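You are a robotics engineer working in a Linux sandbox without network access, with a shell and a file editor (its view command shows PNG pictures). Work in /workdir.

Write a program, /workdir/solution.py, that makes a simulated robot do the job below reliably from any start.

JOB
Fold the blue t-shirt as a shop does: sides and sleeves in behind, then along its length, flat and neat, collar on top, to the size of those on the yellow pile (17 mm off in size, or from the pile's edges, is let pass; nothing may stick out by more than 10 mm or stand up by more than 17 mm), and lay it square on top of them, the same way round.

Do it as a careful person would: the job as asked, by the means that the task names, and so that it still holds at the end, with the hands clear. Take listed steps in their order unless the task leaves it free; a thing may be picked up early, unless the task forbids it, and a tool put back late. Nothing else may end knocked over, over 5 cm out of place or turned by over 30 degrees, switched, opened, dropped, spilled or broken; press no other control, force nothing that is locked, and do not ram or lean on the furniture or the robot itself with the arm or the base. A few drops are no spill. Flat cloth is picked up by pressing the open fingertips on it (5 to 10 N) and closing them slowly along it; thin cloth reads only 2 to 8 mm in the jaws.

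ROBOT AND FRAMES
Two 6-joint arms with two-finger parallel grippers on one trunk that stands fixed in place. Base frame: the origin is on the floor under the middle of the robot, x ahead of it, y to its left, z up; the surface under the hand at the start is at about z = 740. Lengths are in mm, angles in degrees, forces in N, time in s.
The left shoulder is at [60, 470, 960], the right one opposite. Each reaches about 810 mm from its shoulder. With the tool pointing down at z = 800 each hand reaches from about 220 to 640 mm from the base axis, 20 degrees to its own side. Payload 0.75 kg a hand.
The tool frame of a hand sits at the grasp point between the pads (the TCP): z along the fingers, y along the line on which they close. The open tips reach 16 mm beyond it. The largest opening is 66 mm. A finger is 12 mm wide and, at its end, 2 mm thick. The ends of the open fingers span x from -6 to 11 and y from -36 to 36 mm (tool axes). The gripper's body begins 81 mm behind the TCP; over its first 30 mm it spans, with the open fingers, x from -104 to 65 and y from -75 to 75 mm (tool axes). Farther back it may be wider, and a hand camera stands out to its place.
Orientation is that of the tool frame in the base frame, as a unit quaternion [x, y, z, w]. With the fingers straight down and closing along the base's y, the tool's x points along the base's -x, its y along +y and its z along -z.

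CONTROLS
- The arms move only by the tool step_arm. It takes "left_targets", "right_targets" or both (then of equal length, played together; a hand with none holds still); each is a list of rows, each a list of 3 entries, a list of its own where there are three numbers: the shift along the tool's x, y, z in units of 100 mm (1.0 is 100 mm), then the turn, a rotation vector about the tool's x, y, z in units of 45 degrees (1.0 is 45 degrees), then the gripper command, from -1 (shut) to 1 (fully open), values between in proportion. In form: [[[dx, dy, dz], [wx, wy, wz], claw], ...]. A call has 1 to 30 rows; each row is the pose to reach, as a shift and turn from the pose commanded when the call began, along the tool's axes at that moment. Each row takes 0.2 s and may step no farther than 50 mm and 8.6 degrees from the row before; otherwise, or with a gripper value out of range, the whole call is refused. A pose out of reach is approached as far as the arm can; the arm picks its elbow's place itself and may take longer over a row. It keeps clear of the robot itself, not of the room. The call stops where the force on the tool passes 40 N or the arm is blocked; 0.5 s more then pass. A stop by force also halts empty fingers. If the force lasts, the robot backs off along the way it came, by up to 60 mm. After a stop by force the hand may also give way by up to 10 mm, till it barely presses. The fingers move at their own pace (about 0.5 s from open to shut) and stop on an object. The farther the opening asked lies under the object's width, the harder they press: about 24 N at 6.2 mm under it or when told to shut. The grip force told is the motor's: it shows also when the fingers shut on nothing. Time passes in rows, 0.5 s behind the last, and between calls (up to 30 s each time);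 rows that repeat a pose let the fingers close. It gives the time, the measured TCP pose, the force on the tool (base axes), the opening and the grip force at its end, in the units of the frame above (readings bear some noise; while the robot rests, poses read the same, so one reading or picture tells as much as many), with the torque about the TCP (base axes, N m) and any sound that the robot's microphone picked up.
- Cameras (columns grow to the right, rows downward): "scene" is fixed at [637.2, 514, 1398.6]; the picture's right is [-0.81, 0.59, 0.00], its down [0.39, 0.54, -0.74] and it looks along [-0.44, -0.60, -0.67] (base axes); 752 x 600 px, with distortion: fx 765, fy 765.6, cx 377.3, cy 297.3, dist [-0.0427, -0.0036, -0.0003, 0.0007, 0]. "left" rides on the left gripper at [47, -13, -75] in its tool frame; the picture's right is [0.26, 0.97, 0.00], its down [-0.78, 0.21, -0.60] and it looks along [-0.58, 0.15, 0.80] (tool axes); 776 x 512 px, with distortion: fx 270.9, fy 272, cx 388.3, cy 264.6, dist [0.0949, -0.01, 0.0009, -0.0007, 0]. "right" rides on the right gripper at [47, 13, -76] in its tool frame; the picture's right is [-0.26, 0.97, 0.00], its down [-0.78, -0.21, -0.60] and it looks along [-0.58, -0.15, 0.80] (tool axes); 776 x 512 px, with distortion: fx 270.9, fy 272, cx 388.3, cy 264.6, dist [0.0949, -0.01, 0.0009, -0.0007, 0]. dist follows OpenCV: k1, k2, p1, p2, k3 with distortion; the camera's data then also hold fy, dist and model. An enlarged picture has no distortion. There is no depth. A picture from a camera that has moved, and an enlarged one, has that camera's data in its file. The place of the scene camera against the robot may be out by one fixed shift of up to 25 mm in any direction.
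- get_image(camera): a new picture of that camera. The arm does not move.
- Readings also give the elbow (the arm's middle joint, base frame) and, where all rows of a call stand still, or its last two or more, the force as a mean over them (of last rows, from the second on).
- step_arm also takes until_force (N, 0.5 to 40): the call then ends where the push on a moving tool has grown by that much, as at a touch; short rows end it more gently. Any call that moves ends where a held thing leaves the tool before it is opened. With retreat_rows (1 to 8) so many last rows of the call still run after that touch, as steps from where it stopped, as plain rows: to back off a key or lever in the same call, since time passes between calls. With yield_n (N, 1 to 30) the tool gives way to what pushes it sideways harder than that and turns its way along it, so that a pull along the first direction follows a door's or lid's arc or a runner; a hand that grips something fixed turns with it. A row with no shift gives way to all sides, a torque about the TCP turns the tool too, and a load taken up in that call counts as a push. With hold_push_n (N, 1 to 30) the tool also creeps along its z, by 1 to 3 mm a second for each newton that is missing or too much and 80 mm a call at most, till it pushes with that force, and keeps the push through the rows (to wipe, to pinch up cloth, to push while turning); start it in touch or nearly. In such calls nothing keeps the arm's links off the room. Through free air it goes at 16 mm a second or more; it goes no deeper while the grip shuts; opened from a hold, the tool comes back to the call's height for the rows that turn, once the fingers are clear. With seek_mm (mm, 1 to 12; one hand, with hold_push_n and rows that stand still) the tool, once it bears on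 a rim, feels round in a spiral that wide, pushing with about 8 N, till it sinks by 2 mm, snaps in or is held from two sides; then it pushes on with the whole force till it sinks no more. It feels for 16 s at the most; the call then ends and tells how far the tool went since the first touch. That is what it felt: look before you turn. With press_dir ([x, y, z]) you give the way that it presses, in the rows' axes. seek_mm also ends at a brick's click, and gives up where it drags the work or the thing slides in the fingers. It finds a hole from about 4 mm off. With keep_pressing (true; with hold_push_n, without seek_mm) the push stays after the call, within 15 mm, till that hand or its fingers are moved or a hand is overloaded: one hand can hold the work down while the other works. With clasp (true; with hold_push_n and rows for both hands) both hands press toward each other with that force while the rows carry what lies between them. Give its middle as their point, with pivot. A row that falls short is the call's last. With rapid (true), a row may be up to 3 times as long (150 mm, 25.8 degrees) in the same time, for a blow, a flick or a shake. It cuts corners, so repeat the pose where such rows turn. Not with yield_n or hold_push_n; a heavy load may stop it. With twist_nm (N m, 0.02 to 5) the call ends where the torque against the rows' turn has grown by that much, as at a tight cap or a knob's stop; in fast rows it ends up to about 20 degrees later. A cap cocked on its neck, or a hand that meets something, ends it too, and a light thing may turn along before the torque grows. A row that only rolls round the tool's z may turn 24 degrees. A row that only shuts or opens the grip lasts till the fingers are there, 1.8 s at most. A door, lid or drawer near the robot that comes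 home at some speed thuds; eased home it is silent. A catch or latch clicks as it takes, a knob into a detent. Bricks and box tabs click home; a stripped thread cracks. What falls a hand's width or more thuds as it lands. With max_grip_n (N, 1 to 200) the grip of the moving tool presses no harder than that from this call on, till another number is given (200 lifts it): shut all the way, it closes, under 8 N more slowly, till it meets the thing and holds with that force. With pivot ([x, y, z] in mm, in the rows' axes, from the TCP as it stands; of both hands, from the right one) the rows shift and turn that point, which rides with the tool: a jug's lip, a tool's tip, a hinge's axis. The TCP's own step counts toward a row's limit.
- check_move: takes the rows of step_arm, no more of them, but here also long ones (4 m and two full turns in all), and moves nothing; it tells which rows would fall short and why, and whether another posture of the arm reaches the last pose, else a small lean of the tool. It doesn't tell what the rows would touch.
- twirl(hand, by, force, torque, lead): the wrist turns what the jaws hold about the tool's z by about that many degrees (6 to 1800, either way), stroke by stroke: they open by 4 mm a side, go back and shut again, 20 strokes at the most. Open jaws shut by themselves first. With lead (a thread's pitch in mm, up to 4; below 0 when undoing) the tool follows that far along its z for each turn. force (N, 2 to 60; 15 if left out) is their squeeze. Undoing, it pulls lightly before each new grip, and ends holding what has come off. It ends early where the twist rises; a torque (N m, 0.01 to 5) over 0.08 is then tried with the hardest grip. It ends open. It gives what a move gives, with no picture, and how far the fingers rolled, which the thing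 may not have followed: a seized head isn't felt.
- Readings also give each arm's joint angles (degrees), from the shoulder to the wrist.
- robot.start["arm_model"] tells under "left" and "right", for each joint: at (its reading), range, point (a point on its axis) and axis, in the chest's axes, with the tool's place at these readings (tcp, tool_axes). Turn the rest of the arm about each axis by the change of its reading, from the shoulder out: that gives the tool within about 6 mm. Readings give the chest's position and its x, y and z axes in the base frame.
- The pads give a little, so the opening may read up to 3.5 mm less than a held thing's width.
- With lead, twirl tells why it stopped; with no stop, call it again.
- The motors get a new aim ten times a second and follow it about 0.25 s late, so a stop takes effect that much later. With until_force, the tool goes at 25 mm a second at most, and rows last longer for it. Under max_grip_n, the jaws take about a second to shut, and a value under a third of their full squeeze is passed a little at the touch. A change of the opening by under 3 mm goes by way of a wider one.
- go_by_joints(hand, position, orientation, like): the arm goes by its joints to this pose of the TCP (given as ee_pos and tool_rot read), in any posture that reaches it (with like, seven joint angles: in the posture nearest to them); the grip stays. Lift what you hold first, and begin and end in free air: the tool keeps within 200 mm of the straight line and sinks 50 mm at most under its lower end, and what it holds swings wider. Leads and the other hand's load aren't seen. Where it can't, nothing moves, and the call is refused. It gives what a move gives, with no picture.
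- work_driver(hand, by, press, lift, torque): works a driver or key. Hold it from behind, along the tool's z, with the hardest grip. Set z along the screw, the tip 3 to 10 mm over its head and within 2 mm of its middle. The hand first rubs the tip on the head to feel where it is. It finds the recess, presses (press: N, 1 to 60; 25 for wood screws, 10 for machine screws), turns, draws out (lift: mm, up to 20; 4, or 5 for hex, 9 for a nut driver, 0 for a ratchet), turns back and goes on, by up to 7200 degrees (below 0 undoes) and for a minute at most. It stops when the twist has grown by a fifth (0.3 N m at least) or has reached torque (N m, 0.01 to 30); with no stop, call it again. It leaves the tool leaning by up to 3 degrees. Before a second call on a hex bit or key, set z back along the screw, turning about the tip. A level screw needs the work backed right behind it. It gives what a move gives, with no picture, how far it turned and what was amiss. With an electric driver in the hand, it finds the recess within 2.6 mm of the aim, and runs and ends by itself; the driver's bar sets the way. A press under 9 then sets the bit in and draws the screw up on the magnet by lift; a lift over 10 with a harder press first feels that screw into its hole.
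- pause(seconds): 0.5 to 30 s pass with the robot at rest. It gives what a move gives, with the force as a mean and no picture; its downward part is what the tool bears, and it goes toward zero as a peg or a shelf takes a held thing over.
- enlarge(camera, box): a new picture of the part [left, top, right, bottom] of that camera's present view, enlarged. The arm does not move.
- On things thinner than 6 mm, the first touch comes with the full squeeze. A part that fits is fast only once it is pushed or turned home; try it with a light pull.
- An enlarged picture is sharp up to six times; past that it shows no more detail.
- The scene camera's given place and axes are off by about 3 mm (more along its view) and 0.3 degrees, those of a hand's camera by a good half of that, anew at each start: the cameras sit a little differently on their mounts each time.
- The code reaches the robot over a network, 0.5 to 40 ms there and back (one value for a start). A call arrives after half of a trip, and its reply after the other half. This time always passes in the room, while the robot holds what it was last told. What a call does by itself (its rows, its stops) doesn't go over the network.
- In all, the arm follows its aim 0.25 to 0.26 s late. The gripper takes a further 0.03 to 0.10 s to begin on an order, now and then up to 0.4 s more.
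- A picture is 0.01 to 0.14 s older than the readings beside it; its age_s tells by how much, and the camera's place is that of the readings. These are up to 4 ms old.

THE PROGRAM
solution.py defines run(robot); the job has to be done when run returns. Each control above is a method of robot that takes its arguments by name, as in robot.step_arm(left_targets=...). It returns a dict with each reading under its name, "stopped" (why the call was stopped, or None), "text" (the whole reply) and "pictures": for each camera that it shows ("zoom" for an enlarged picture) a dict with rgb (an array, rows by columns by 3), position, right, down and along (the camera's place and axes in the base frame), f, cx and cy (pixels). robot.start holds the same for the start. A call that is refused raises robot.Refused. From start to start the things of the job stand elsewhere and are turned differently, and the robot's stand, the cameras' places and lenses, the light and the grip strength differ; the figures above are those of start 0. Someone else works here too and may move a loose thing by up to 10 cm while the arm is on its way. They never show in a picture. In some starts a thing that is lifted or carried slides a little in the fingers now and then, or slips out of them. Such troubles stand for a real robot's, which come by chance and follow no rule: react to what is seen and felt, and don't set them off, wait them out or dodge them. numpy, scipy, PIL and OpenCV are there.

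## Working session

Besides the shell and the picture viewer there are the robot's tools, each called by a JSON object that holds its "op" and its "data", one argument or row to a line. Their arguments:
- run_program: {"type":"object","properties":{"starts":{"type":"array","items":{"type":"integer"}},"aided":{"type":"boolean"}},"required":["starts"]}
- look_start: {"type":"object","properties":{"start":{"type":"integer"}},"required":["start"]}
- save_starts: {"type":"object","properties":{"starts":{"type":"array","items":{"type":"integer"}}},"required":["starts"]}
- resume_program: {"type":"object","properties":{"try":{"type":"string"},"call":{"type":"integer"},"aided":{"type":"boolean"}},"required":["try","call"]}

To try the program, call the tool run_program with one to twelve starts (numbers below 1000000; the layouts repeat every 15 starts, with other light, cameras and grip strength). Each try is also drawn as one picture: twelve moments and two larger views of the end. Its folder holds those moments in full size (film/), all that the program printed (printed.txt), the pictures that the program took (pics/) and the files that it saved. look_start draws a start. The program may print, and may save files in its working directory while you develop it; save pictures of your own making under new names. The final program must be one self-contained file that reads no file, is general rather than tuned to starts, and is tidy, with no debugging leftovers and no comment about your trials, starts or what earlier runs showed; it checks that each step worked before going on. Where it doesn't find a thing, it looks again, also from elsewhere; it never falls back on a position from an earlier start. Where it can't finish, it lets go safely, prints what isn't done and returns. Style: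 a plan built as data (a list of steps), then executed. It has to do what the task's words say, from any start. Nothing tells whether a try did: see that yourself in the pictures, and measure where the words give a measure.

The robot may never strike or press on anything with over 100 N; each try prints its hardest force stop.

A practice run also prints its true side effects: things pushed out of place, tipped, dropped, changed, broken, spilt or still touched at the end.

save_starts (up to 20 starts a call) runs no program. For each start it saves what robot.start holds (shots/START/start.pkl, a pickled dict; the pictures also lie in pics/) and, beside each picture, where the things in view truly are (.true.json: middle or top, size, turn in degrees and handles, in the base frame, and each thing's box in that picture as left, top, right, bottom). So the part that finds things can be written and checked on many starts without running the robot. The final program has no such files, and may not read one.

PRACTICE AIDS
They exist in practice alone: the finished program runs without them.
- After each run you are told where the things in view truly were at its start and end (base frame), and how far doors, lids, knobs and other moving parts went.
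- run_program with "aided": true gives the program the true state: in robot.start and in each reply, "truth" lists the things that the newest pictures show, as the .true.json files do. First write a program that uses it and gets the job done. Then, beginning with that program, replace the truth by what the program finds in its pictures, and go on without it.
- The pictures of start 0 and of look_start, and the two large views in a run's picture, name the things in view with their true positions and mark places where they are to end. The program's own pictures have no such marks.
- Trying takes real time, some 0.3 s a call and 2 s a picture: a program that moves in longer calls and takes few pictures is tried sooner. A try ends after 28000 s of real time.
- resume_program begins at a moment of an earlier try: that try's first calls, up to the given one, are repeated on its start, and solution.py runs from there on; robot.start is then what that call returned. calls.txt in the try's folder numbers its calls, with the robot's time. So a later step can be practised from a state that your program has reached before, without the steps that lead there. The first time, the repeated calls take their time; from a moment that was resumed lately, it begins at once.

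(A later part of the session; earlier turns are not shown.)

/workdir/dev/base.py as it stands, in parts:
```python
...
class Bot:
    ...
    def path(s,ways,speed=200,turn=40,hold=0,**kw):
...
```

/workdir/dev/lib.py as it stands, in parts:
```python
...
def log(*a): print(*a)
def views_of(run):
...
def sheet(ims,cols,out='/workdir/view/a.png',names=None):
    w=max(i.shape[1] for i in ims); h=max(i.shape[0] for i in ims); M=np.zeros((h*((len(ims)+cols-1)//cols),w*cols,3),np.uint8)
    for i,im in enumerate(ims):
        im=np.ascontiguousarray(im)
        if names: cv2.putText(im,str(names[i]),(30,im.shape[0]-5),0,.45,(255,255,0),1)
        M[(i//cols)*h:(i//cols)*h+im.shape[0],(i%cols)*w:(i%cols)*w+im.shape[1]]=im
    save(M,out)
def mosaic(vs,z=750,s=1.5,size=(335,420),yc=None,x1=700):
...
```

```bash
cd /workdir; cat src/a_geometry.py src/c_vision.py; cat dev/resume.py dev/last.sh dev/lib.py; ls runs | tail -5; ls dev
```

```text
"""Fold the blue t-shirt and lay it on the yellow pile. Lengths in mm, angles in degrees."""
import itertools

import cv2
import numpy as np
from scipy import ndimage
from scipy.spatial.transform import Rotation, Slerp
import json, pickle, time  #dbg
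LOG = open('log.txt', 'w')  #dbg
np.set_printoptions(precision=1, suppress=True, linewidth=200)  #dbg
def log(*a): print(__import__('re').sub(r'(\.\d)\d+', r'\1', ' '.join(map(str, a)).replace('np.float64', '')) if a[0] != '  look' else ' '.join(map(str, a)), file=LOG, flush=True)  #dbg

HANDS = ("left", "right")
OTHER = {"left": "right", "right": "left"}
SIDE = {"left": 1, "right": -1}
SHOULDER = {hand: np.array([60.0, 470.0 * SIDE[hand], 960.0]) for hand in HANDS}
MIRROR = {"left": np.array([-1, 1, 1, -1, 1, -1]), "right": np.ones(6)}
UPPER_ARM, FOREARM, HAND_LENGTH, ELBOW_KINK = 305.9, 300.0, 199.7, 11.3
FINGERS_DOWN = np.diag([-1.0, 1.0, -1.0])
OPEN, SHUT = 66.0, 0.0
GRIPPER_BODY = np.array([*itertools.product((-36, 36), (-76, 76), (-81, -111)),
                         *itertools.product((-104, 65), (-30, 30), (-81, -111))], float)
FINGERTIP, GRIP_DEPTH = 16.0, 12.0
PACKET = np.array([226.0, 186.0])
PILE_HEIGHT = 42.0
P = {}  #dbg
TABLE, STAND_FACE, STAND_TOP = 740.0, 190.0, 835.0
UP = np.array([0.0, 0.0, 1.0])


class Setback(Exception):
    """A step did not give what the next one needs."""


# ---------------------------------------------------------------- geometry

def wrap(angle, period=360):
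    return (angle + period / 2) % period - period / 2


def heading(angle):
    return np.array([np.cos(np.radians(angle)), np.sin(np.radians(angle))])


def angle_of(vector):
    return float(np.degrees(np.arctan2(vector[1], vector[0])))


def length(vector):
    return float(np.linalg.norm(vector))


def at(point, z):
    return np.array([point[0], point[1], z], float)


def about(axis, angle):
    """Rotation about the x (0), y (1) or z (2) axis."""
    c, s = heading(angle)
    i, j = (axis + 1) % 3, (axis + 2) % 3
    matrix = np.eye(3)
    matrix[i, i], matrix[i, j], matrix[j, i], matrix[j, j] = c, -s, s, c
    return matrix


def turn_between(first, second):
    return float(np.degrees(np.arccos(np.clip((np.trace(first.T @ second) - 1) / 2, -1, 1))))


def tool(yaw=0.0, lean=0.0, toward=None):
    """Fingers down and turned by yaw, then leaned so that the tips point to the bearing toward."""
    toward = yaw if toward is None else toward
    return about(2, toward) @ about(1, -lean) @ about(2, yaw - toward) @ FINGERS_DOWN


def sideways(hand, ahead, yaw, lean, roll):
    """Fingers pointing in at a strip of cloth from the hand's own side; at a roll of 90 one lies under the other."""
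    return tool(ahead - SIDE[hand] * yaw, lean) @ about(2, SIDE[hand] * roll)


def bearing(hand, point):
    return angle_of(np.asarray(point)[:2] - SHOULDER[hand][:2])


def links(q):
    """The frames of an arm's six links."""
    angles = (q[0], q[1] + ELBOW_KINK - 90, q[2] - ELBOW_KINK, q[3], q[4], q[5])
    return list(itertools.accumulate(map(about, (2, 1, 1, 0, 1, 0), angles), np.matmul))


def joint_axes(q):
    return np.array([frame[:, axis] for frame, axis in zip(links(q), (2, 1, 1, 0, 1, 0))])


def forward(hand, q):
    _, upper, fore, _, _, last = links(q)
    point = SHOULDER[hand] + UPPER_ARM * upper[:, 0] + FOREARM * fore[:, 0] + HAND_LENGTH * last[:, 0]
    return point, np.column_stack([-last[:, 2], last[:, 1], last[:, 0]])


def stretch(hand, point, axes):
    """Distance from the shoulder to the wrist."""
    return length(point - HAND_LENGTH * axes[:, 2] - SHOULDER[hand])


def inverse(hand, point, axes, roll=0.0):
    """Joint angles for a tool pose, with the forearm's roll nearest to the given one."""
    wrist = point - HAND_LENGTH * axes[:, 2] - SHOULDER[hand]
    d = min(length(wrist), UPPER_ARM + FOREARM - 1)
    rise = angle_of((length(wrist[:2]), wrist[2]))
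    rise += np.degrees(np.arccos((UPPER_ARM ** 2 + d ** 2 - FOREARM ** 2) / (2 * UPPER_ARM * d)))
    bend = np.degrees(np.arccos((d ** 2 - UPPER_ARM ** 2 - FOREARM ** 2) / (2 * UPPER_ARM * FOREARM)))
    fore = about(2, angle_of(wrist)) @ about(1, bend - rise)
    m = fore.T @ np.column_stack([axes[:, 2], axes[:, 1], -axes[:, 0]])
    q4, q5 = angle_of((-m[2, 0], m[1, 0])), angle_of((m[0, 0], length(m[1:, 0])))
    if abs(wrap(q4 - roll)) > 90:
        q4, q5 = wrap(q4 + 180), -q5
    rest = (about(0, q4) @ about(1, q5)).T @ m
    return np.array([angle_of(wrist), 90 - ELBOW_KINK - rise, bend + ELBOW_KINK, q4, q5, angle_of(rest[1:, 1])])


def roll_limit(q):
    """A nearly straight wrist tilts sideways only by spinning the forearm; this much of that is allowed."""
    bent, sideways = np.abs(q[4] * heading(q[3]))
    return 3 * bent + 6 * max(0.0, sideways - 15)


def with_roll(hand, point, q, roll):
    """Joint angles near q with the given roll of the forearm: the tool stays on the point and tilts a little."""
    excess = wrap(q[3] - roll)
    q = np.r_[q[:3], roll, q[4] * heading(excess)[0], wrap(q[5] + excess)]
    for _ in range(5 if excess else 0):
        q[:3] = inverse(hand, point, forward(hand, q)[1])[:3]
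    return q


def easy_inverse(hand, point, axes):
    q = inverse(hand, point, axes)
    return with_roll(hand, point, q, np.clip(q[3], -roll_limit(q), roll_limit(q)))


def joint_path(hand, start, poses):
    """Joint angles along tool poses; the wrist turns over only where it cannot keep its usual posture."""
    path = [start] + [easy_inverse(hand, *pose) for pose in poses]
    if np.abs(np.diff(path, axis=0)[:, 3:]).max() < 45:
        return path
    path = [start]
    for point, axes in poses:
        last = path[-1]
        q = inverse(hand, point, axes, last[3])
        roll = last[3] + wrap(q[3] - last[3]) * q[4] ** 2 / (q[4] ** 2 + 8 ** 2)
        q = with_roll(hand, point, q, np.clip(roll, -165, 165))
        path.append(np.r_[q[:5], np.clip(last[5] + wrap(q[5] - last[5]), -165, 165)])
    return path


def reaches(hand, point, axes, limit=570.0):
    body = point + GRIPPER_BODY @ axes.T
    if not 170 < stretch(hand, point, axes) < limit or np.any((body[:, 0] < STAND_FACE) & (body[:, 2] < STAND_TOP)):
        return False
    q = inverse(hand, point, axes)
    return -98 < q[1] < 67.5 and abs(q[3]) < min(80, roll_limit(q) + 1) and -98 < q[4] < 119 and abs(q[5]) < 165


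def leaned(hand, point, axes, least=0, limit=570.0):
    """The given tool axes, leaned away from the shoulder no more than it takes to reach the point."""
    frame = about(2, bearing(hand, point))
    for lean in range(least, 100, 2):
        tilted = frame @ about(1, -lean) @ frame.T @ axes
        if reaches(hand, point, tilted, limit + max(0, lean - 40) * 0.6):
            return tilted
    raise Setback(f"the {hand} hand does not reach {np.round(point)}")


def pinch_axes(hand, tips, closing=None, slack=0.7, least=0):
    """Tool axes that put both fingertips level on a spot, closing as nearly as may be along the given bearing."""
    natural = bearing(hand, tips)
    wanted = natural if closing is None else natural + wrap(closing - 90 - natural, 180)
    choices = sorted(itertools.product(range(-90, 91, 5), range(least, 53, 4)), key=lambda c: abs(c[0]) + slack * c[1])
    for limit in (560, 585):
        for swivel, lean in choices:
            axes = tool(wanted + swivel, lean)
            point = tips - FINGERTIP * axes[:, 2]
            if reaches(hand, point - 8 * UP, axes, limit) and reaches(hand, point + 70 * UP, axes, limit + 10):
                return axes
    raise Setback(f"the {hand} hand cannot pinch at {np.round(tips)}")


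# ---------------------------------------------------------------- seeing

class View:
    """A hand camera's picture with the camera's true pose."""

    def __init__(self, hand, picture, joints, zero):
        self.hand, self.joints, self.rgb = hand, joints, picture["rgb"]
        self.lens = np.array([[picture["f"], 0, picture["cx"]], [0, picture["fy"], picture["cy"]], [0, 0, 1]])
        self.dist = np.array(picture["dist"], float)
        point, axes = forward(hand, joints)
        self.mount = (axes.T @ (picture["position"] - point),
                      axes.T @ np.column_stack([picture["right"], picture["down"], picture["along"]]))
        self.locate(zero)
        self.red, self.green, self.blue = np.log(cv2.GaussianBlur(np.float32(self.rgb), (0, 0), 1) + 6).transpose(2, 0, 1)

    def locate(self, zero):
        point, axes = forward(self.hand, self.joints + zero)
        self.position, self.axes = point + axes @ self.mount[0], axes @ self.mount[1]

    def sight(self, pixels):
        """Pixels as (x, y, 1) in the camera's axes."""
        flat = cv2.undistortPointsIter(np.reshape(pixels, (-1, 1, 2)).astype(float), self.lens, self.dist,
                                       None, None, (3, 30, 1e-7)).reshape(-1, 2)
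        return np.column_stack([flat, np.ones(len(flat))])

    def rays(self, pixels):
        rays = self.sight(pixels) @ self.axes.T
        return rays / np.linalg.norm(rays, axis=1, keepdims=True)

    def unhidden(self, x, y):
        """Whether the open fingers leave this line of sight free."""
        x = x * SIDE[self.hand]
        one = (y > -0.37 - 0.06 * x) & (x < -0.28) & (x < -0.396 - 0.58 * y)
        two = (x > 0.265 + 0.22 * y) & (y > -0.3375 + 0.45 * x)
        return ~(one | two)

    def project(self, points):
        """Columns and rows of points, and whether the picture shows them."""
        local = (points - self.position) @ self.axes
        depth = np.maximum(local[..., 2], 1e-3)
        x, y = np.clip(local[..., 0] / depth, -3, 3), np.clip(local[..., 1] / depth, -3, 3)
        k1, k2, p1, p2, _ = self.dist
        r2 = x * x + y * y
        gain = 1 + k1 * r2 + k2 * r2 * r2
        column = (x * gain + 2 * p1 * x * y + p2 * (r2 + 2 * x * x)) * self.lens[0, 0] + self.lens[0, 2]
        row = (y * gain + p1 * (r2 + 2 * y * y) + 2 * p2 * x * y) * self.lens[1, 1] + self.lens[1, 2]
        rows, columns = self.rgb.shape[:2]
        inside = (column > 1) & (column < columns - 2) & (row > 1) & (row < rows - 2) & (r2 < 3.5)
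        return column, row, inside & self.unhidden(x, y)

    def sample(self, layer, points):
        column, row, shown = self.project(points)
        return ndimage.map_coordinates(np.float32(layer), [row, column], order=1), shown

    def cloth(self):
        return grown(self.blue - self.red > 0.55, self.blue - self.red > 0.25)

    def yellow(self):
        return (np.minimum(self.red, self.green) - self.blue > 0.6) & (self.red - self.green < 0.45)

    def straight_edges(self):
        """For each straight edge of the room, the normal of its plane through the camera, scaled by its length."""
        grey = np.log(cv2.GaussianBlur(np.float32(self.rgb).mean(2), (0, 0), 1) / 12 + 1) * 80
        finder = cv2.createLineSegmentDetector(cv2.LSD_REFINE_STD, 0.8, 0.6, 1.0)
        found = finder.detect(np.uint8(np.clip(grey, 0, 255)))[0]
        if found is None:
            return np.zeros((0, 3))
        ends = found.reshape(-1, 2, 2)
        first, last = self.sight(ends[:, 0]), self.sight(ends[:, 1])
        keep = (np.linalg.norm(ends[:, 0] - ends[:, 1], axis=1) > 25) & self.unhidden(*((first + last) / 2).T[:2])
        first, last = (p / np.linalg.norm(p, axis=1, keepdims=True) for p in (first, last))
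        return np.cross(first, last)[keep]


def grown(seed, within, least=30):
    labels, count = ndimage.label(within)
    good = np.bincount(labels[seed & within], minlength=count + 1) > least
    return good[labels]


def joint_zeros(views):
    """The joints' zero errors that make the room's edges level, upright and square to the robot."""
    edges = [view.straight_edges() for view in views]
    size = np.linalg.norm(np.vstack(edges), axis=1)

    def slants(zero):
        normals, levers = [], []
        for view, found in zip(views, edges):
            view.locate(zero)
            normals.append(found @ view.axes.T)
            levers.append(np.cross(joint_axes(view.joints + zero)[None], normals[-1][:, None]))
        return np.vstack(normals) / size[:, None], np.radians(np.vstack(levers)) / size[:, None, None]

    normals, levers = slants(np.zeros(6))
    wrists = np.array(list(itertools.product(np.arange(-9, 9.1, 1.5), repeat=3)))
    slant = np.abs(normals + np.einsum("gj,njk->gnk", wrists, levers[:, 3:])).min(2)
    zero = np.r_[0, 0, 0, wrists[(np.exp(-(slant / 0.02) ** 2) @ size).argmax()]]
    prior = np.diag(1 / np.array([0.5, 0.5, 0.5, 3, 3, 3]) ** 2)
    for _ in range(12):
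        normals, levers = slants(zero)
        each, axis = np.arange(len(size)), np.abs(normals).argmin(1)
        slant, lever = normals[each, axis], levers[each, :, axis]
        weight = np.exp(-(slant / 0.015) ** 2) / (0.008 ** 2 + (0.002 / size) ** 2)
        zero = zero - np.linalg.solve((lever.T * weight) @ lever + prior, (lever.T * weight) @ slant + prior @ zero)
    slants(zero)
    return zero


CELL = 2.0
GRID = np.stack(np.meshgrid(np.arange(170, 760, CELL), np.arange(-640, 580, CELL), indexing="ij"), -1)


def from_above(views, layer, z):
    """A layer of the pictures as a map of the level z; near and steep views count most. Unseen cells are NaN."""
    points = np.dstack([GRID, np.full(GRID.shape[:2], z)])
    total, weights = np.zeros(GRID.shape[:2]), np.zeros(GRID.shape[:2])
    for view in views:
        value, shown = view.sample(layer(view), points)
        distance = np.linalg.norm(points - view.position, axis=-1)
        weight = shown * ((view.position[2] - z) / distance) ** 8 / distance ** 2
        total, weights = total + weight * value, weights + weight
    return total / np.where(weights > 0, weights, np.nan)


def largest(mask, least=400):
    labels, _ = ndimage.label(ndimage.binary_opening(mask, iterations=1))
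    sizes = np.bincount(labels.ravel(), minlength=2)[1:]
    return ndimage.binary_fill_holes(labels == 1 + sizes.argmax()) if sizes.max() >= least else None


def shirt_map(views, z=TABLE + 6):
    mask = largest(from_above(views, View.cloth, z) > 0.5)
    if mask is None:
        raise Setback("the blue shirt is not in sight")
    return mask


class Outline:
    """A patch on the table in its own axes: along (away from the robot) and across (to the left)."""

    def __init__(self, mask, ahead=None):
        self.points = GRID[mask]
        self.turn_to(wrap(cv2.minAreaRect(np.float32(self.points))[2], 90) if ahead is None else ahead)

    def turn_to(self, ahead):
        self.ahead, self.axes = ahead, np.array([heading(ahead), heading(ahead + 90)])
        self.local = self.points @ self.axes.T
        low, high = self.local.min(0) - CELL / 2, self.local.max(0) + CELL / 2
        self.near, self.size, self.centre = low[0], high - low, (low + high) / 2 @ self.axes

    def point(self, along, across):
        """In the base frame; along counts from the near end."""
        return np.array([self.near + along, across]) @ self.axes

    def edges(self, first, last):
        """Rows of (along, left edge, right edge)."""
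        rows = [(along, self.local[np.abs(self.local[:, 0] - self.near - along) < 2.5, 1])
                for along in np.arange(first, last + 1, 4.0)]
        rows = [(along, row.max(), row.min()) for along, row in rows if len(row)]
        if not rows:
            raise Setback("the shirt is shorter than it should be")
        return np.array(rows)

    def edge(self, hand, first, last):
        return float(np.median(self.edges(first, last)[:, 1 + HANDS.index(hand)]))

    def middle(self, first, last):
        return (self.edge("left", first, last) + self.edge("right", first, last)) / 2

    def width(self, first, last):
        return self.edge("left", first, last) - self.edge("right", first, last)

    def straighten(self, near, far):
        """Turn the axes to the line through the middles of two stretches."""
        for _ in range(2):
            self.turn_to(self.ahead + angle_of((np.mean(far) - np.mean(near), self.middle(*far) - self.middle(*near))))
        return self.ahead


def pile_outline(views):
    mask = largest(from_above(views, View.yellow, TABLE + 0.72 * PILE_HEIGHT) > 0.5, 3000)
    if mask is None:
        raise Setback("the yellow pile is not in sight")
    return Outline(mask)


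def outermost(points, direction, depth=6):
    """The tip of an outline in a direction."""
    reach = points @ direction
    middle = points[reach > reach.max() - depth].mean(0)
    return middle + (reach.max() - middle @ direction) * direction


def free_lane(views):
    """The y of the middle of the widest stretch of bare table."""
    warmth = from_above(views, lambda view: view.red - view.blue, TABLE + 15)
    bright = from_above(views, lambda view: view.green, TABLE + 15)
    table = np.nanmedian(warmth[bright > np.nanpercentile(bright, 70)])
    things = ndimage.binary_opening(warmth > table + 0.33, iterations=2) & (GRID[..., 0] > 250) & (GRID[..., 0] < 610)
    ys = np.r_[GRID[0, 0, 1], GRID[0, things.sum(0) > 4, 1]]
    widest = np.diff(ys).argmax()
    log('lane', ys[widest], ys[widest + 1])  #dbg
    return max((ys[widest] + ys[widest + 1]) / 2, ys[widest + 1] - 260)


def hanging_cloth(views, holder):
    """Points under the holding hand that are cloth in all the views."""
    across, down = np.arange(-130, 131, 4.0), np.arange(-600, -100, 4.0)
    points = holder + np.stack(np.meshgrid(across, across, down, indexing="ij"), -1).reshape(-1, 3)
    points = points[points[:, 2] > TABLE + 40]
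    for view in views:
        value, shown = view.sample(view.cloth(), points)
        points = points[shown & (value > 0.5)]
    if len(points) < 30:
        raise Setback("no cloth is seen hanging from the hand")
    return points


def lowest(points):
    bottom = np.sort(points[:, 2])[3]
    return at(np.median(points[points[:, 2] < bottom + 13], axis=0), bottom)

"python3 dev/resume.py RUN CALL(state number) [STEP] [python lines...] : builds solution.py that goes on from that state"
import sys,base64,subprocess,pickle
run,n=sys.argv[1:3]; raw=open(f'/workdir/runs/{run}/state_{n}.pkl','rb').read()
step=sys.argv[3] if len(sys.argv)>3 and sys.argv[3]!='-' else pickle.loads(raw)[2]
open('/workdir/dev/_r.py','w').write(f'''
import base64
STATE=pickle.loads(base64.b64decode({base64.b64encode(raw)!r}))
def RESUME(job,actions):
    vars(job).update(STATE[0]); vars(job.arms).update(STATE[1]); job.setbacks=0
    d=job.pile or dict(centre=np.array([400,335.])); job.pile=Outline.__new__(Outline); vars(job.pile).update(d)
    return [a.__name__ for a in actions].index({step!r})
_run=run
def run(robot):
    robot.start=STATE[1]['reading']; _run(robot)
'''+'\n'.join(open(a).read() if a.endswith('.py') else a for a in sys.argv[4:])+'\n')
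subprocess.run(['python3','/workdir/build.py','/workdir/dev/_r.py']); tm=pickle.loads(raw)[1]['reading']['time']; print('resume',run,'call',[l.split()[0] for l in open(f'/workdir/runs/{run}/calls.txt') if l.split()[0].isdigit() and abs(float(l.split()[1])-tm)<.11],step)
#!/bin/bash
# last.sh STEP scene-idx hand-idx [z]
cd /workdir; rm -f view/a.png; R=${R:-$(ls runs | tail -1)}; echo $R
dev/sl.sh $R $1 | grep -v "^left_\|^right_\|joints allow\|^chest" | sed 's/\. *\]/]/g; s/\.,/,/g; s/  */ /g; s/(\[/[/g; s/\])/]/g; s/, /,/g'
[ -n "$2" ] && python3 dev/sc.py $R "$2" "$3" $4
import sys,os,glob,json,re,numpy as np,cv2,runpy
from PIL import Image
sys.path.insert(0,'/workdir/dev')
from util import load,save
_c=os.getcwd(); os.chdir('/tmp')
exec(''.join(open(f).read() for f in sorted(glob.glob('/workdir/src/*.py'))))
os.chdir(_c)
def log(*a): print(*a)
def views_of(run):
    "views of a try, from its log"
    L=[(m.group(1),int(m.group(2)),json.loads(m.group(3))) for m in re.finditer(r'look (\w+) (\d+) (.*)',open(run+'/log.txt').read())]
    fs=sorted(f for f in glob.glob(run+'/pics/*.png') if re.search(r'\d_(left|right).png',f))[-len(L):]
    V=[]
    for f,(h,n,(q,z)) in zip(fs,L):
        assert h in f,(f,h)
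        v=View(h,load(f),np.array(q),np.array(z)); v.n=n; v.f=f; V.append(v)
    return V
def top(v,z=742,xr=(170,720),yr=(-450,450),s=1.5,dim=True):
    xs=np.arange(xr[1],xr[0],-s); ys=np.arange(yr[1],yr[0],-s)
    P=np.stack(list(np.meshgrid(xs,ys,indexing='ij'))+[np.full((len(xs),len(ys)),z)],-1)
    c,r,ok=v.project(P); im=cv2.remap(v.rgb,np.float32(c),np.float32(r),cv2.INTER_LINEAR)
    if dim: im[~ok]=im[~ok]//2
    for x in range(200,800,100): cv2.line(im,(0,int((xr[1]-x)/s)),(8,int((xr[1]-x)/s)),(0,255,0)); cv2.putText(im,str(x),(9,int((xr[1]-x)/s)+4),0,.35,(0,255,0))
    for y in range(-600,700,100): cv2.line(im,(int((yr[1]-y)/s),0),(int((yr[1]-y)/s),8),(0,255,0)); cv2.putText(im,str(y),(int((yr[1]-y)/s)-10,18),0,.35,(0,255,0))
    return im
def raw(v,k=.5): return cv2.resize(v.rgb[::-1,::-1],None,fx=k,fy=k,interpolation=cv2.INTER_AREA)
def sheet(ims,cols,out='/workdir/view/a.png',names=None):
    w=max(i.shape[1] for i in ims); h=max(i.shape[0] for i in ims); M=np.zeros((h*((len(ims)+cols-1)//cols),w*cols,3),np.uint8)
    for i,im in enumerate(ims):
        im=np.ascontiguousarray(im)
        if names: cv2.putText(im,str(names[i]),(30,im.shape[0]-5),0,.45,(255,255,0),1)
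        M[(i//cols)*h:(i//cols)*h+im.shape[0],(i%cols)*w:(i%cols)*w+im.shape[1]]=im
    save(M,out)
def mosaic(vs,z=750,s=1.5,size=(335,420),yc=None,x1=700):
    if yc is None:
        try: yc=GRID[shirt_map(vs,z)][:,1].mean()
        except Setback: yc=0
    xs=x1-s*np.arange(size[0]); ys=yc+s*size[1]/2-s*np.arange(size[1])
    Pn=np.stack(list(np.meshgrid(xs,ys,indexing='ij'))+[np.full(size,z)],-1); T=np.zeros(size+(3,)); W=np.zeros(size)
    for v in vs:
        c,r,ok=v.project(Pn); d=np.linalg.norm(Pn-v.position,axis=-1); w=ok*((v.position[2]-z)/d)**30/d**2
        T+=w[...,None]*cv2.remap(v.rgb,np.float32(c),np.float32(r),cv2.INTER_CUBIC); W+=w
    im=np.uint8(T/np.maximum(W,1e-300)[...,None])
    for x in range(200,800,50): cv2.line(im,(0,int((x1-x)/s)),(6,int((x1-x)/s)),(0,255,0)); x%100 or cv2.putText(im,str(x),(7,int((x1-x)/s)+4),0,.35,(0,120,0))
    for y in range(-600,700,50): cv2.line(im,(int((ys[0]-y)/s),0),(int((ys[0]-y)/s),6),(0,255,0)); y%100 or cv2.putText(im,str(y),(int((ys[0]-y)/s)-10,16),0,.35,(0,120,0))
    return im
064_start7
065_start7
066_start7
067_start7
068_start7
_r.py
base.py
chk.py
e_steps_slay.py
exp10.py
exp11.py
exp12.py
exp13.py
exp14.py
exp15.py
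exp16.py
exp17.py
exp18.py
exp19.py
exp2.py
exp3.py
exp4.py
exp5.py
exp6.py
exp7.py
exp8.py
exp9.py
last.sh
lib.py
log.txt
manh.py
mock.py
mock2.py
mont.py
ov.py
p.py
q1.py
q2.py
resume.py
sc.py
sl.sh
stubs.py
t1.py
t2.py
t3.py
t4.py
util.py
v1.py
v2.py
x1.py
x2.py
x3.py
```

```bash
cd /workdir; cat dev/sc.py; python3 -c "
import sys; sys.path.insert(0,'dev')
from lib import *
V=views_of('/workdir/runs/061_start7'); print(len(V),[v.n for v in V])
sheet([mosaic(V[i:i+4],s=1.3,size=(400,380)) for i in range(0,min(len(V)-3,24),4)],3)
"
```

```text
"python3 dev/sc.py RUN [scene idx list] [hand idx list] z : scene pictures + top views"
import sys; sys.path.insert(0,'/workdir/dev')
from lib import *
run='/workdir/runs/'+sys.argv[1]
fs=sorted(glob.glob(run+'/pics/*scene.png'))
idx=[i for i in eval(sys.argv[2]) if -len(fs)<=i<len(fs)]
def crop(im):
    l=np.log(im+6.); m=ndimage.binary_opening(l[...,2]-l[...,0]>.55,iterations=2); r,c=np.nonzero(m)
    if len(r)<50 or os.environ.get('FULL'): return cv2.resize(im,(420,335),interpolation=cv2.INTER_AREA)
    r0=int(np.clip(np.median(r)-190,0,im.shape[0]-335)); c0=int(np.clip(np.median(c)-210,0,im.shape[1]-420)); return im[r0:r0+335,c0:c0+420]
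ims=[crop(load(fs[i])['rgb']) for i in idx]
N=[os.path.basename(fs[i]) for i in idx]
if len(sys.argv)>3 and sys.argv[3]:
    V=views_of(run)
    for g in eval(sys.argv[3]):
        if not -len(V)<=g[0]<len(V): continue
        vs=[V[i] for i in g]; z=float(sys.argv[4]) if len(sys.argv)>4 else 750
        ims.append(mosaic(vs,z)); N.append(vs[0].n)
if not ims: ims=[cv2.resize(np.array(Image.open(sorted(glob.glob(run+'/film/*.png'))[-1]).convert('RGB'))[:,70:570],(420,335))]
sheet([np.uint8(255*(i/255.)**.75) for i in ims],min(3,len(ims)),names=N+['end'])
34 [3, 4, 6, 7, 18, 19, 21, 22, 33, 34, 36, 37, 49, 50, 52, 53, 64, 65, 67, 68, 87, 89, 97, 99, 107, 109, 113, 114, 116, 117, 141, 143, 151, 153]
```

View /workdir/view/a.png

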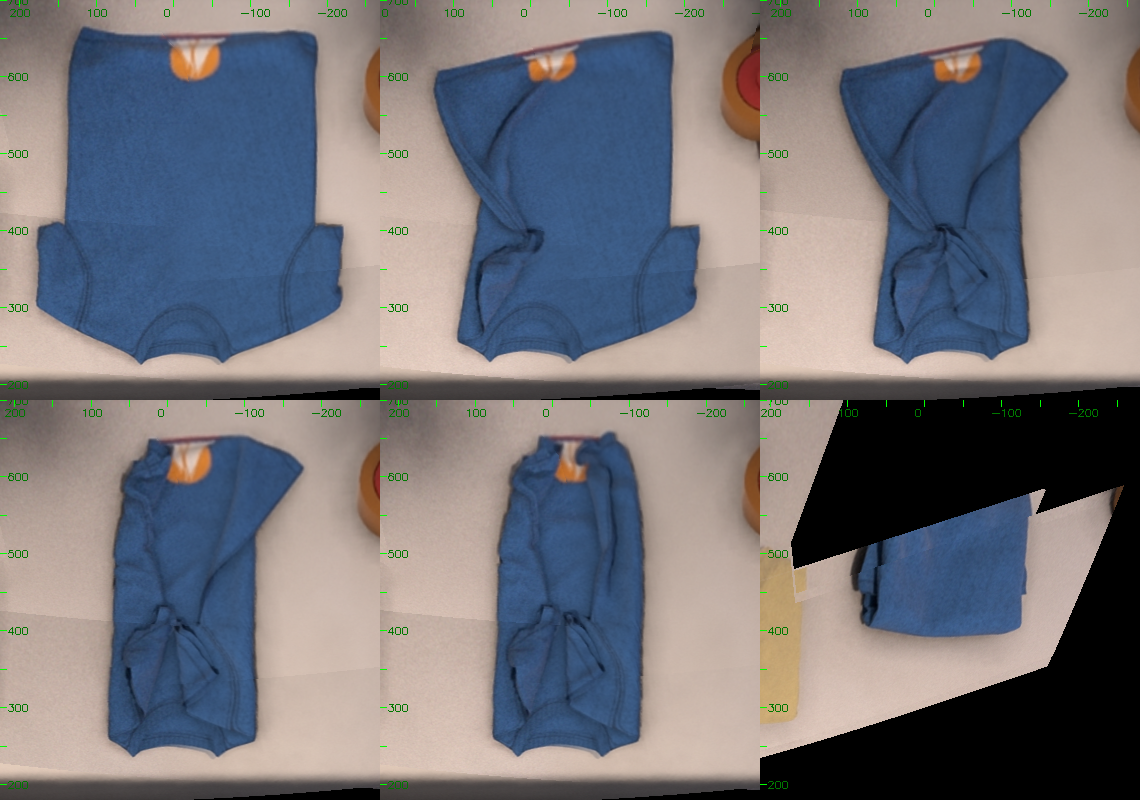

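```bash
cd /workdir; grep -h "truth\|=====\|^peek" runs/061_start7/log.txt | uniq | cut -c1-260 | sed 's/\.0//g' | head -40; grep -h "truth\|=====\|^peek" runs/068_start7/log.txt | uniq | cut -c1-330 | sed 's/\.0//g'; ls runs/061_start7 runs/040_start7 | head -40; cat shots/0/pics/000_scene.true.json | head -c 2500
```

```text
===== fold_left_sleeve call 1 t 201.9
  truth {'own_corners': [[659, -175, 742], [663, 125, 751], [334, 142, 741], [342, -195, 741]], 'neck': [242, -4, 742], 'lies_open': 0.93, 'top_z': 765}
peek over [array([366.,   8., 765.]), array([ 293., -201., 1157.])] [[[659, -173, 742], [607, 128, 752], [359, 65, 755], [342, -195, 741]], [247, 4, 742], 797] [([399, 338], -90)]
===== fold_right_sleeve call 16 t 223.1
  truth {'own_corners': [[659, -173, 742], [607, 128, 751], [358, 66, 753], [342, -195, 741]], 'neck': [247, 4, 742], 'lies_open': 0.75, 'top_z': 795}
peek over [array([ 294.,  135., 1152.]), array([368., -32., 764.])] [[[608, -162, 744], [607, 127, 752], [354, 55, 752], [347, -78, 767]], [246, -13, 742], 793] [([399, 338], -90)]
===== fold_left_corner call 31 t 243.6
  truth {'own_corners': [[610, -164, 742], [607, 127, 752], [355, 55, 752], [331, -53, 765]], 'neck': [246, -13, 742], 'lies_open': 0.56, 'top_z': 792}
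peek over [array([630.,   2., 772.]), array([ 294., -201., 1154.])] [[[611, -170, 742], [626, 3, 780], [371, 62, 755], [336, -49, 765]], [253, -4, 742], 795] [([399, 338], -90)]
===== fold_right_corner call 47 t 266
  truth {'own_corners': [[618, -167, 742], [606, 26, 777], [370, 63, 753], [336, -49, 765]], 'neck': [253, -4, 742], 'lies_open': 0.52, 'top_z': 793}
peek over [array([ 295.,  135., 1153.]), array([633., -46., 759.])] [[[636, -40, 754], [611, 24, 777], [370, 63, 753], [341, -51, 765]], [253, -5, 742], 793] [([399, 338], -90)]
===== fold_length call 62 t 288.4
  truth {'own_corners': [[609, -26, 767], [611, 20, 777], [370, 63, 753], [340, -51, 765]], 'neck': [253, -4, 742], 'lies_open': 0.49, 'top_z': 793}
peek strip [array([ 296.,  137., 1149.]), array([ 294., -201., 1157.])] [[[609, -26, 767], [611, 20, 777], [370, 63, 753], [340, -51, 765]], [253, -4, 742], 793] []
peek scooped [array([292.,  56., 766.]), array([286., -93., 770.])] [[[609, -26, 767], [611, 20, 777], [370, 63, 753], [341, -50, 765]], [253, -5, 742], 793] [([399, 338], -90)]
peek lifted [array([273.,  70., 897.]), array([ 269., -106.,  901.])] [[[540, -12, 760], [540, 23, 776], [329, 58, 831], [321, -39, 833]], [234, -2, 879], 912] [([399, 338], -90)]
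peek laid [array([588.,  58., 784.]), array([ 583., -114.,  786.])] [[[545, -14, 759], [558, 31, 765], [458, 94, 759], [462, -124, 741]], [607, -12, 744], 791] [([399, 338], -90)]
===== draw_pile_near call 84 t 324
  truth {'own_corners': [[544, -13, 759], [557, 33, 766], [457, 94, 755], [462, -124, 741]], 'neck': [605, -11, 742], 'lies_open': 0.29, 'top_z': 785}
peek pile [array([ 330.,  376., 1119.]), array([ 568., -169.,  859.])] [[[544, -13, 759], [557, 33, 766], [457, 94, 755], [462, -124, 741]], [605, -11, 742], 785] [([399, 338], -90)]
  truth {'own_corners': [[544, -13, 759], [557, 33, 766], [457, 94, 755], [462, -124, 741]], 'neck': [605, -11, 742], 'lies_open': 0.29, 'top_z': 785}
peek pile [array([ 328.,  375., 1116.]), array([ 568., -169.,  861.])] [[[544, -13, 759], [557, 33, 766], [457, 94, 755], [462, -124, 741]], [605, -11, 742], 785] [([392, 260], -91)]
  truth {'own_corners': [[544, -13, 759], [557, 33, 766], [457, 94, 755], [462, -124, 741]], 'neck': [605, -11, 742], 'lies_open': 0.29, 'top_z': 785}
peek pile [array([ 319.,  298., 1116.]), array([ 567., -170.,  861.])] [[[544, -13, 759], [557, 33, 766], [457, 94, 755], [462, -124, 741]], [605, -11, 742], 785] [([391, 245], -90)]
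===== lay_on_pile call 110 t 363.9
  truth {'own_corners': [[544, -13, 759], [557, 33, 766], [457, 94, 755], [462, -124, 741]], 'neck': [605, -11, 742], 'lies_open': 0.29, 'top_z': 785}
peek packet [array([ 298.,  135., 1151.]), array([ 297., -198., 1156.])] [[[544, -13, 759], [557, 33, 766], [457, 94, 755], [462, -124, 741]], [605, -11, 742], 785] [([391, 245], -90)]
peek scooped [array([564.,  41., 766.]), array([554., -96., 771.])] [[[544, -13, 759], [557, 33, 766], [457, 94, 755], [462, -125, 741]], [605, -10, 742], 785] [([391, 245], -90)]
peek over [array([283., 307., 991.]), array([275., 167., 979.])] [[[351, 139, 780], [280, 303, 983], [251, 378, 928], [269, 128, 903]], [320, 253, 978], 1029] [([391, 245], -90)]
peek laid [array([444., 311., 818.]), array([440., 169., 816.])] [[[365, 147, 778], [441, 304, 813], [365, 372, 792], [371, 137, 772]], [489, 257, 807], 853] [([391, 245], -90)]
  truth {'own_corners': [[367, 147, 776], [442, 293, 789], [367, 366, 774], [369, 142, 764]], 'neck': [495, 253, 784], 'lies_open': 0.33, 'top_z': 826}
peek done [array([ 319.,  283., 1118.]), array([ 334., -298., 1078.])] [[[367, 147, 776], [442, 293, 789], [367, 366, 774], [369, 142, 764]], [495, 253, 784], 826] [([391, 245], -90)]
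===== put_pile_back call 144 t 415.9
  truth {'own_corners': [[373, 241, 781], [447, 412, 791], [367, 455, 741], [376, 235, 769]], 'neck': [507, 362, 784], 'lies_open': 0.35, 'top_z': 821}
peek back [array([ 329.,  375., 1121.]), array([ 333., -299., 1078.])] [[[373, 241, 781], [447, 412, 791], [367, 455, 741], [376, 235, 769]], [507, 362, 784], 821] [([399, 336], -88)]
===== end call 154
===== lay_on_pile call 1 t 350.8
  truth {'own_corners': [[237, -61, 754], [228, 70, 746], [367, 64, 753], [337, -51, 759]], 'neck': [254, -6, 742], 'lies_open': 0.2, 'top_z': 785}
peek packet [array([ 296.,  134., 1148.]), array([ 296., -200., 1155.])] [[[237, -61, 754], [228, 70, 746], [367, 64, 753], [337, -51, 759]], [254, -6, 742], 785] [([404, 259], -90)]
peek pinched [array([427.,  50., 747.]), array([430., -87., 752.])] [[[247, -65, 755], [238, 77, 750], [374, 67, 752], [351, -48, 759]], [262, -7, 742], 787] [([404, 259], -90)]
peek hung [array([ 331.,   54., 1011.]), array([ 332.,  -93., 1013.])] [[[297, -121, 835], [278, 101, 832], [308, 65, 944], [303, -54, 916]], [329, -13, 838], 1033] [([404, 259], -90)]
peek over [array([ 484.,  324., 1011.]), array([ 485.,  179., 1002.])] [[[482, 181, 804], [434, 388, 828], [468, 335, 934], [488, 242, 887]], [526, 271, 831], 1031] [([404, 259], -90)]
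peek touch [array([461., 327., 947.]), array([460., 182., 931.])] [[[468, 186, 783], [422, 379, 766], [442, 317, 836], [452, 252, 817]], [501, 281, 784], 967] [([404, 259], -90)]
peek low [array([324., 326., 851.]), array([319., 177., 836.])] [[[449, 183, 800], [428, 362, 742], [384, 309, 787], [399, 243, 787]], [462, 264, 789], 871] [([404, 259], -90)]
peek laid [array([312., 329., 812.]), array([310., 175., 821.])] [[[443, 179, 804], [431, 362, 744], [381, 306, 787], [396, 240, 786]], [455, 258, 793], 837] [([404, 259], -90)]
  truth {'own_corners': [[446, 180, 802], [430, 363, 744], [381, 304, 786], [396, 239, 787]], 'neck': [455, 259, 788], 'lies_open': 0.3, 'top_z': 820}
peek done [array([ 329.,  296., 1115.]), array([ 332., -299., 1077.])] [[[446, 180, 802], [430, 363, 744], [381, 304, 786], [396, 239, 787]], [455, 259, 788], 820] [([404, 259], -90)]
===== put_pile_back call 34 t 402.3
runs/040_start7:
calls.txt
film
film.png
log.txt
pics
printed.txt
solution.py
state_1.pkl
state_21.pkl
state_36.pkl
state_6.pkl

runs/061_start7:
calls.txt
film
film.png
log.txt
pics
printed.txt
solution.py
state_1.pkl
state_110.pkl
state_144.pkl
state_16.pkl
state_31.pkl
state_47.pkl
state_62.pkl
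state_84.pkl
{"time_s": 0.0, "things": [{"name": "blue t-shirt", "centre": [482.0, 110.0, 768.0], "corners": [[362.0, 56.0, 744.0], [509.0, -7.0, 757.0], [579.0, 182.0, 755.0], [480.0, 209.0, 783.0]], "top_z": 819.0, "own_corners": [[515.0, 40.0, 742.0], [441.0, 100.0, 741.0], [560.0, 149.0, 741.0], [531.0, 112.0, 776.0]], "lies_open": 0.22, "neck": [524.0, 123.0, 769.0], "box": [187, 395, 361, 604]}, {"name": "folded yellow t-shirt", "centre": [415.0, 335.0, 771.0], "size": [189.0, 229.0, 21.0], "yaw": -86.0, "tilt": 0, "foot_top_z": [761.0, 782.0], "box": [376, 513, 612, 604]}, {"name": "folded yellow t-shirt", "centre": [428.0, 342.0, 750.0], "size": [189.0, 229.0, 21.0], "yaw": -89.0, "tilt": 0, "foot_top_z": [738.0, 762.0]}, {"name": "red tape gun", "centre": [589.0, -256.0, 769.0], "size": [307.0, 125.0, 58.0], "yaw": 10.0, "tilt": 0, "foot_top_z": [740.0, 798.0], "handles": [[500.0, -289.0, 769.0]], "box": [-6, 251, 148, 399]}, {"name": "brown carton left bottom flap", "centre": [305.0, -405.0, 749.0], "handles": [[270.0, -432.0, 750.0]], "moves": "turns", "axis": [0.0, -1.0, 0.03], "pivot": [348.0, -405.0, 749.0], "now": 0.0, "shut_open": [90.0, 0.0], "box": [154, 165, 257, 242]}, {"name": "brown carton left wall", "centre": [395.0, -405.0, 749.0], "moves": "turns", "axis": [-1.0, 0.0, 0.0], "pivot": [395.0, -490.0, 750.0], "now": 2.0, "shut_open": [90.0, 0.0], "box": [92, 183, 204, 267]}, {"name": "brown carton left top flap", "centre": [485.0, -405.0, 749.0], "handles": [[520.0, -405.0, 749.0]], "moves": "turns", "axis": [0.0, 1.0, -0.03], "pivot": [442.0, -405.0, 749.0], "now": 0.0, "shut_open": [90.0, 0.0], "box": [35, 206, 129, 284]}]}
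```

```bash
cd /workdir; ls runs/061_start7/pics | grep -v json | tr '\n' ' '; python3 -c "
import sys; sys.path.insert(0,'dev')
from lib import *
V=views_of('/workdir/runs/061_start7')
ims=[]
for i in (6,7,18,19):
    im=V[i].rgb[::-1,::-1]; l=np.log(im+6.); m=ndimage.binary_opening(l[...,2]-l[...,0]>.55,iterations=2); r,c=np.nonzero(m)
    im=im[max(r.min()-10,0):r.max()+10,max(c.min()-10,0):c.max()+10]; ims.append(np.uint8(255*(cv2.resize(im,None,fx=1.9,fy=1.9,interpolation=cv2.INTER_CUBIC)/255.)**.7))
sheet(ims,2)
"
```

```text
135_left.png 136_right.png 138_left.png 139_right.png 147_scene.png 151_left.png 152_right.png 154_left.png 155_right.png 163_scene.png 167_left.png 168_right.png 170_left.png 171_right.png 180_scene.png 184_left.png 185_right.png 187_left.png 188_right.png 196_scene.png 200_left.png 201_right.png 203_left.png 204_right.png 205_scene.png 213_scene.png 216_scene.png 218_scene.png 223_left.png 225_left.png 226_scene.png 233_left.png 235_left.png 236_scene.png 243_left.png 245_left.png 246_scene.png 249_left.png 250_right.png 252_left.png 253_right.png 254_scene.png 265_scene.png 269_scene.png 272_scene.png 277_left.png 279_left.png 280_scene.png 287_left.png 289_left.png 290_scene.png 
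```

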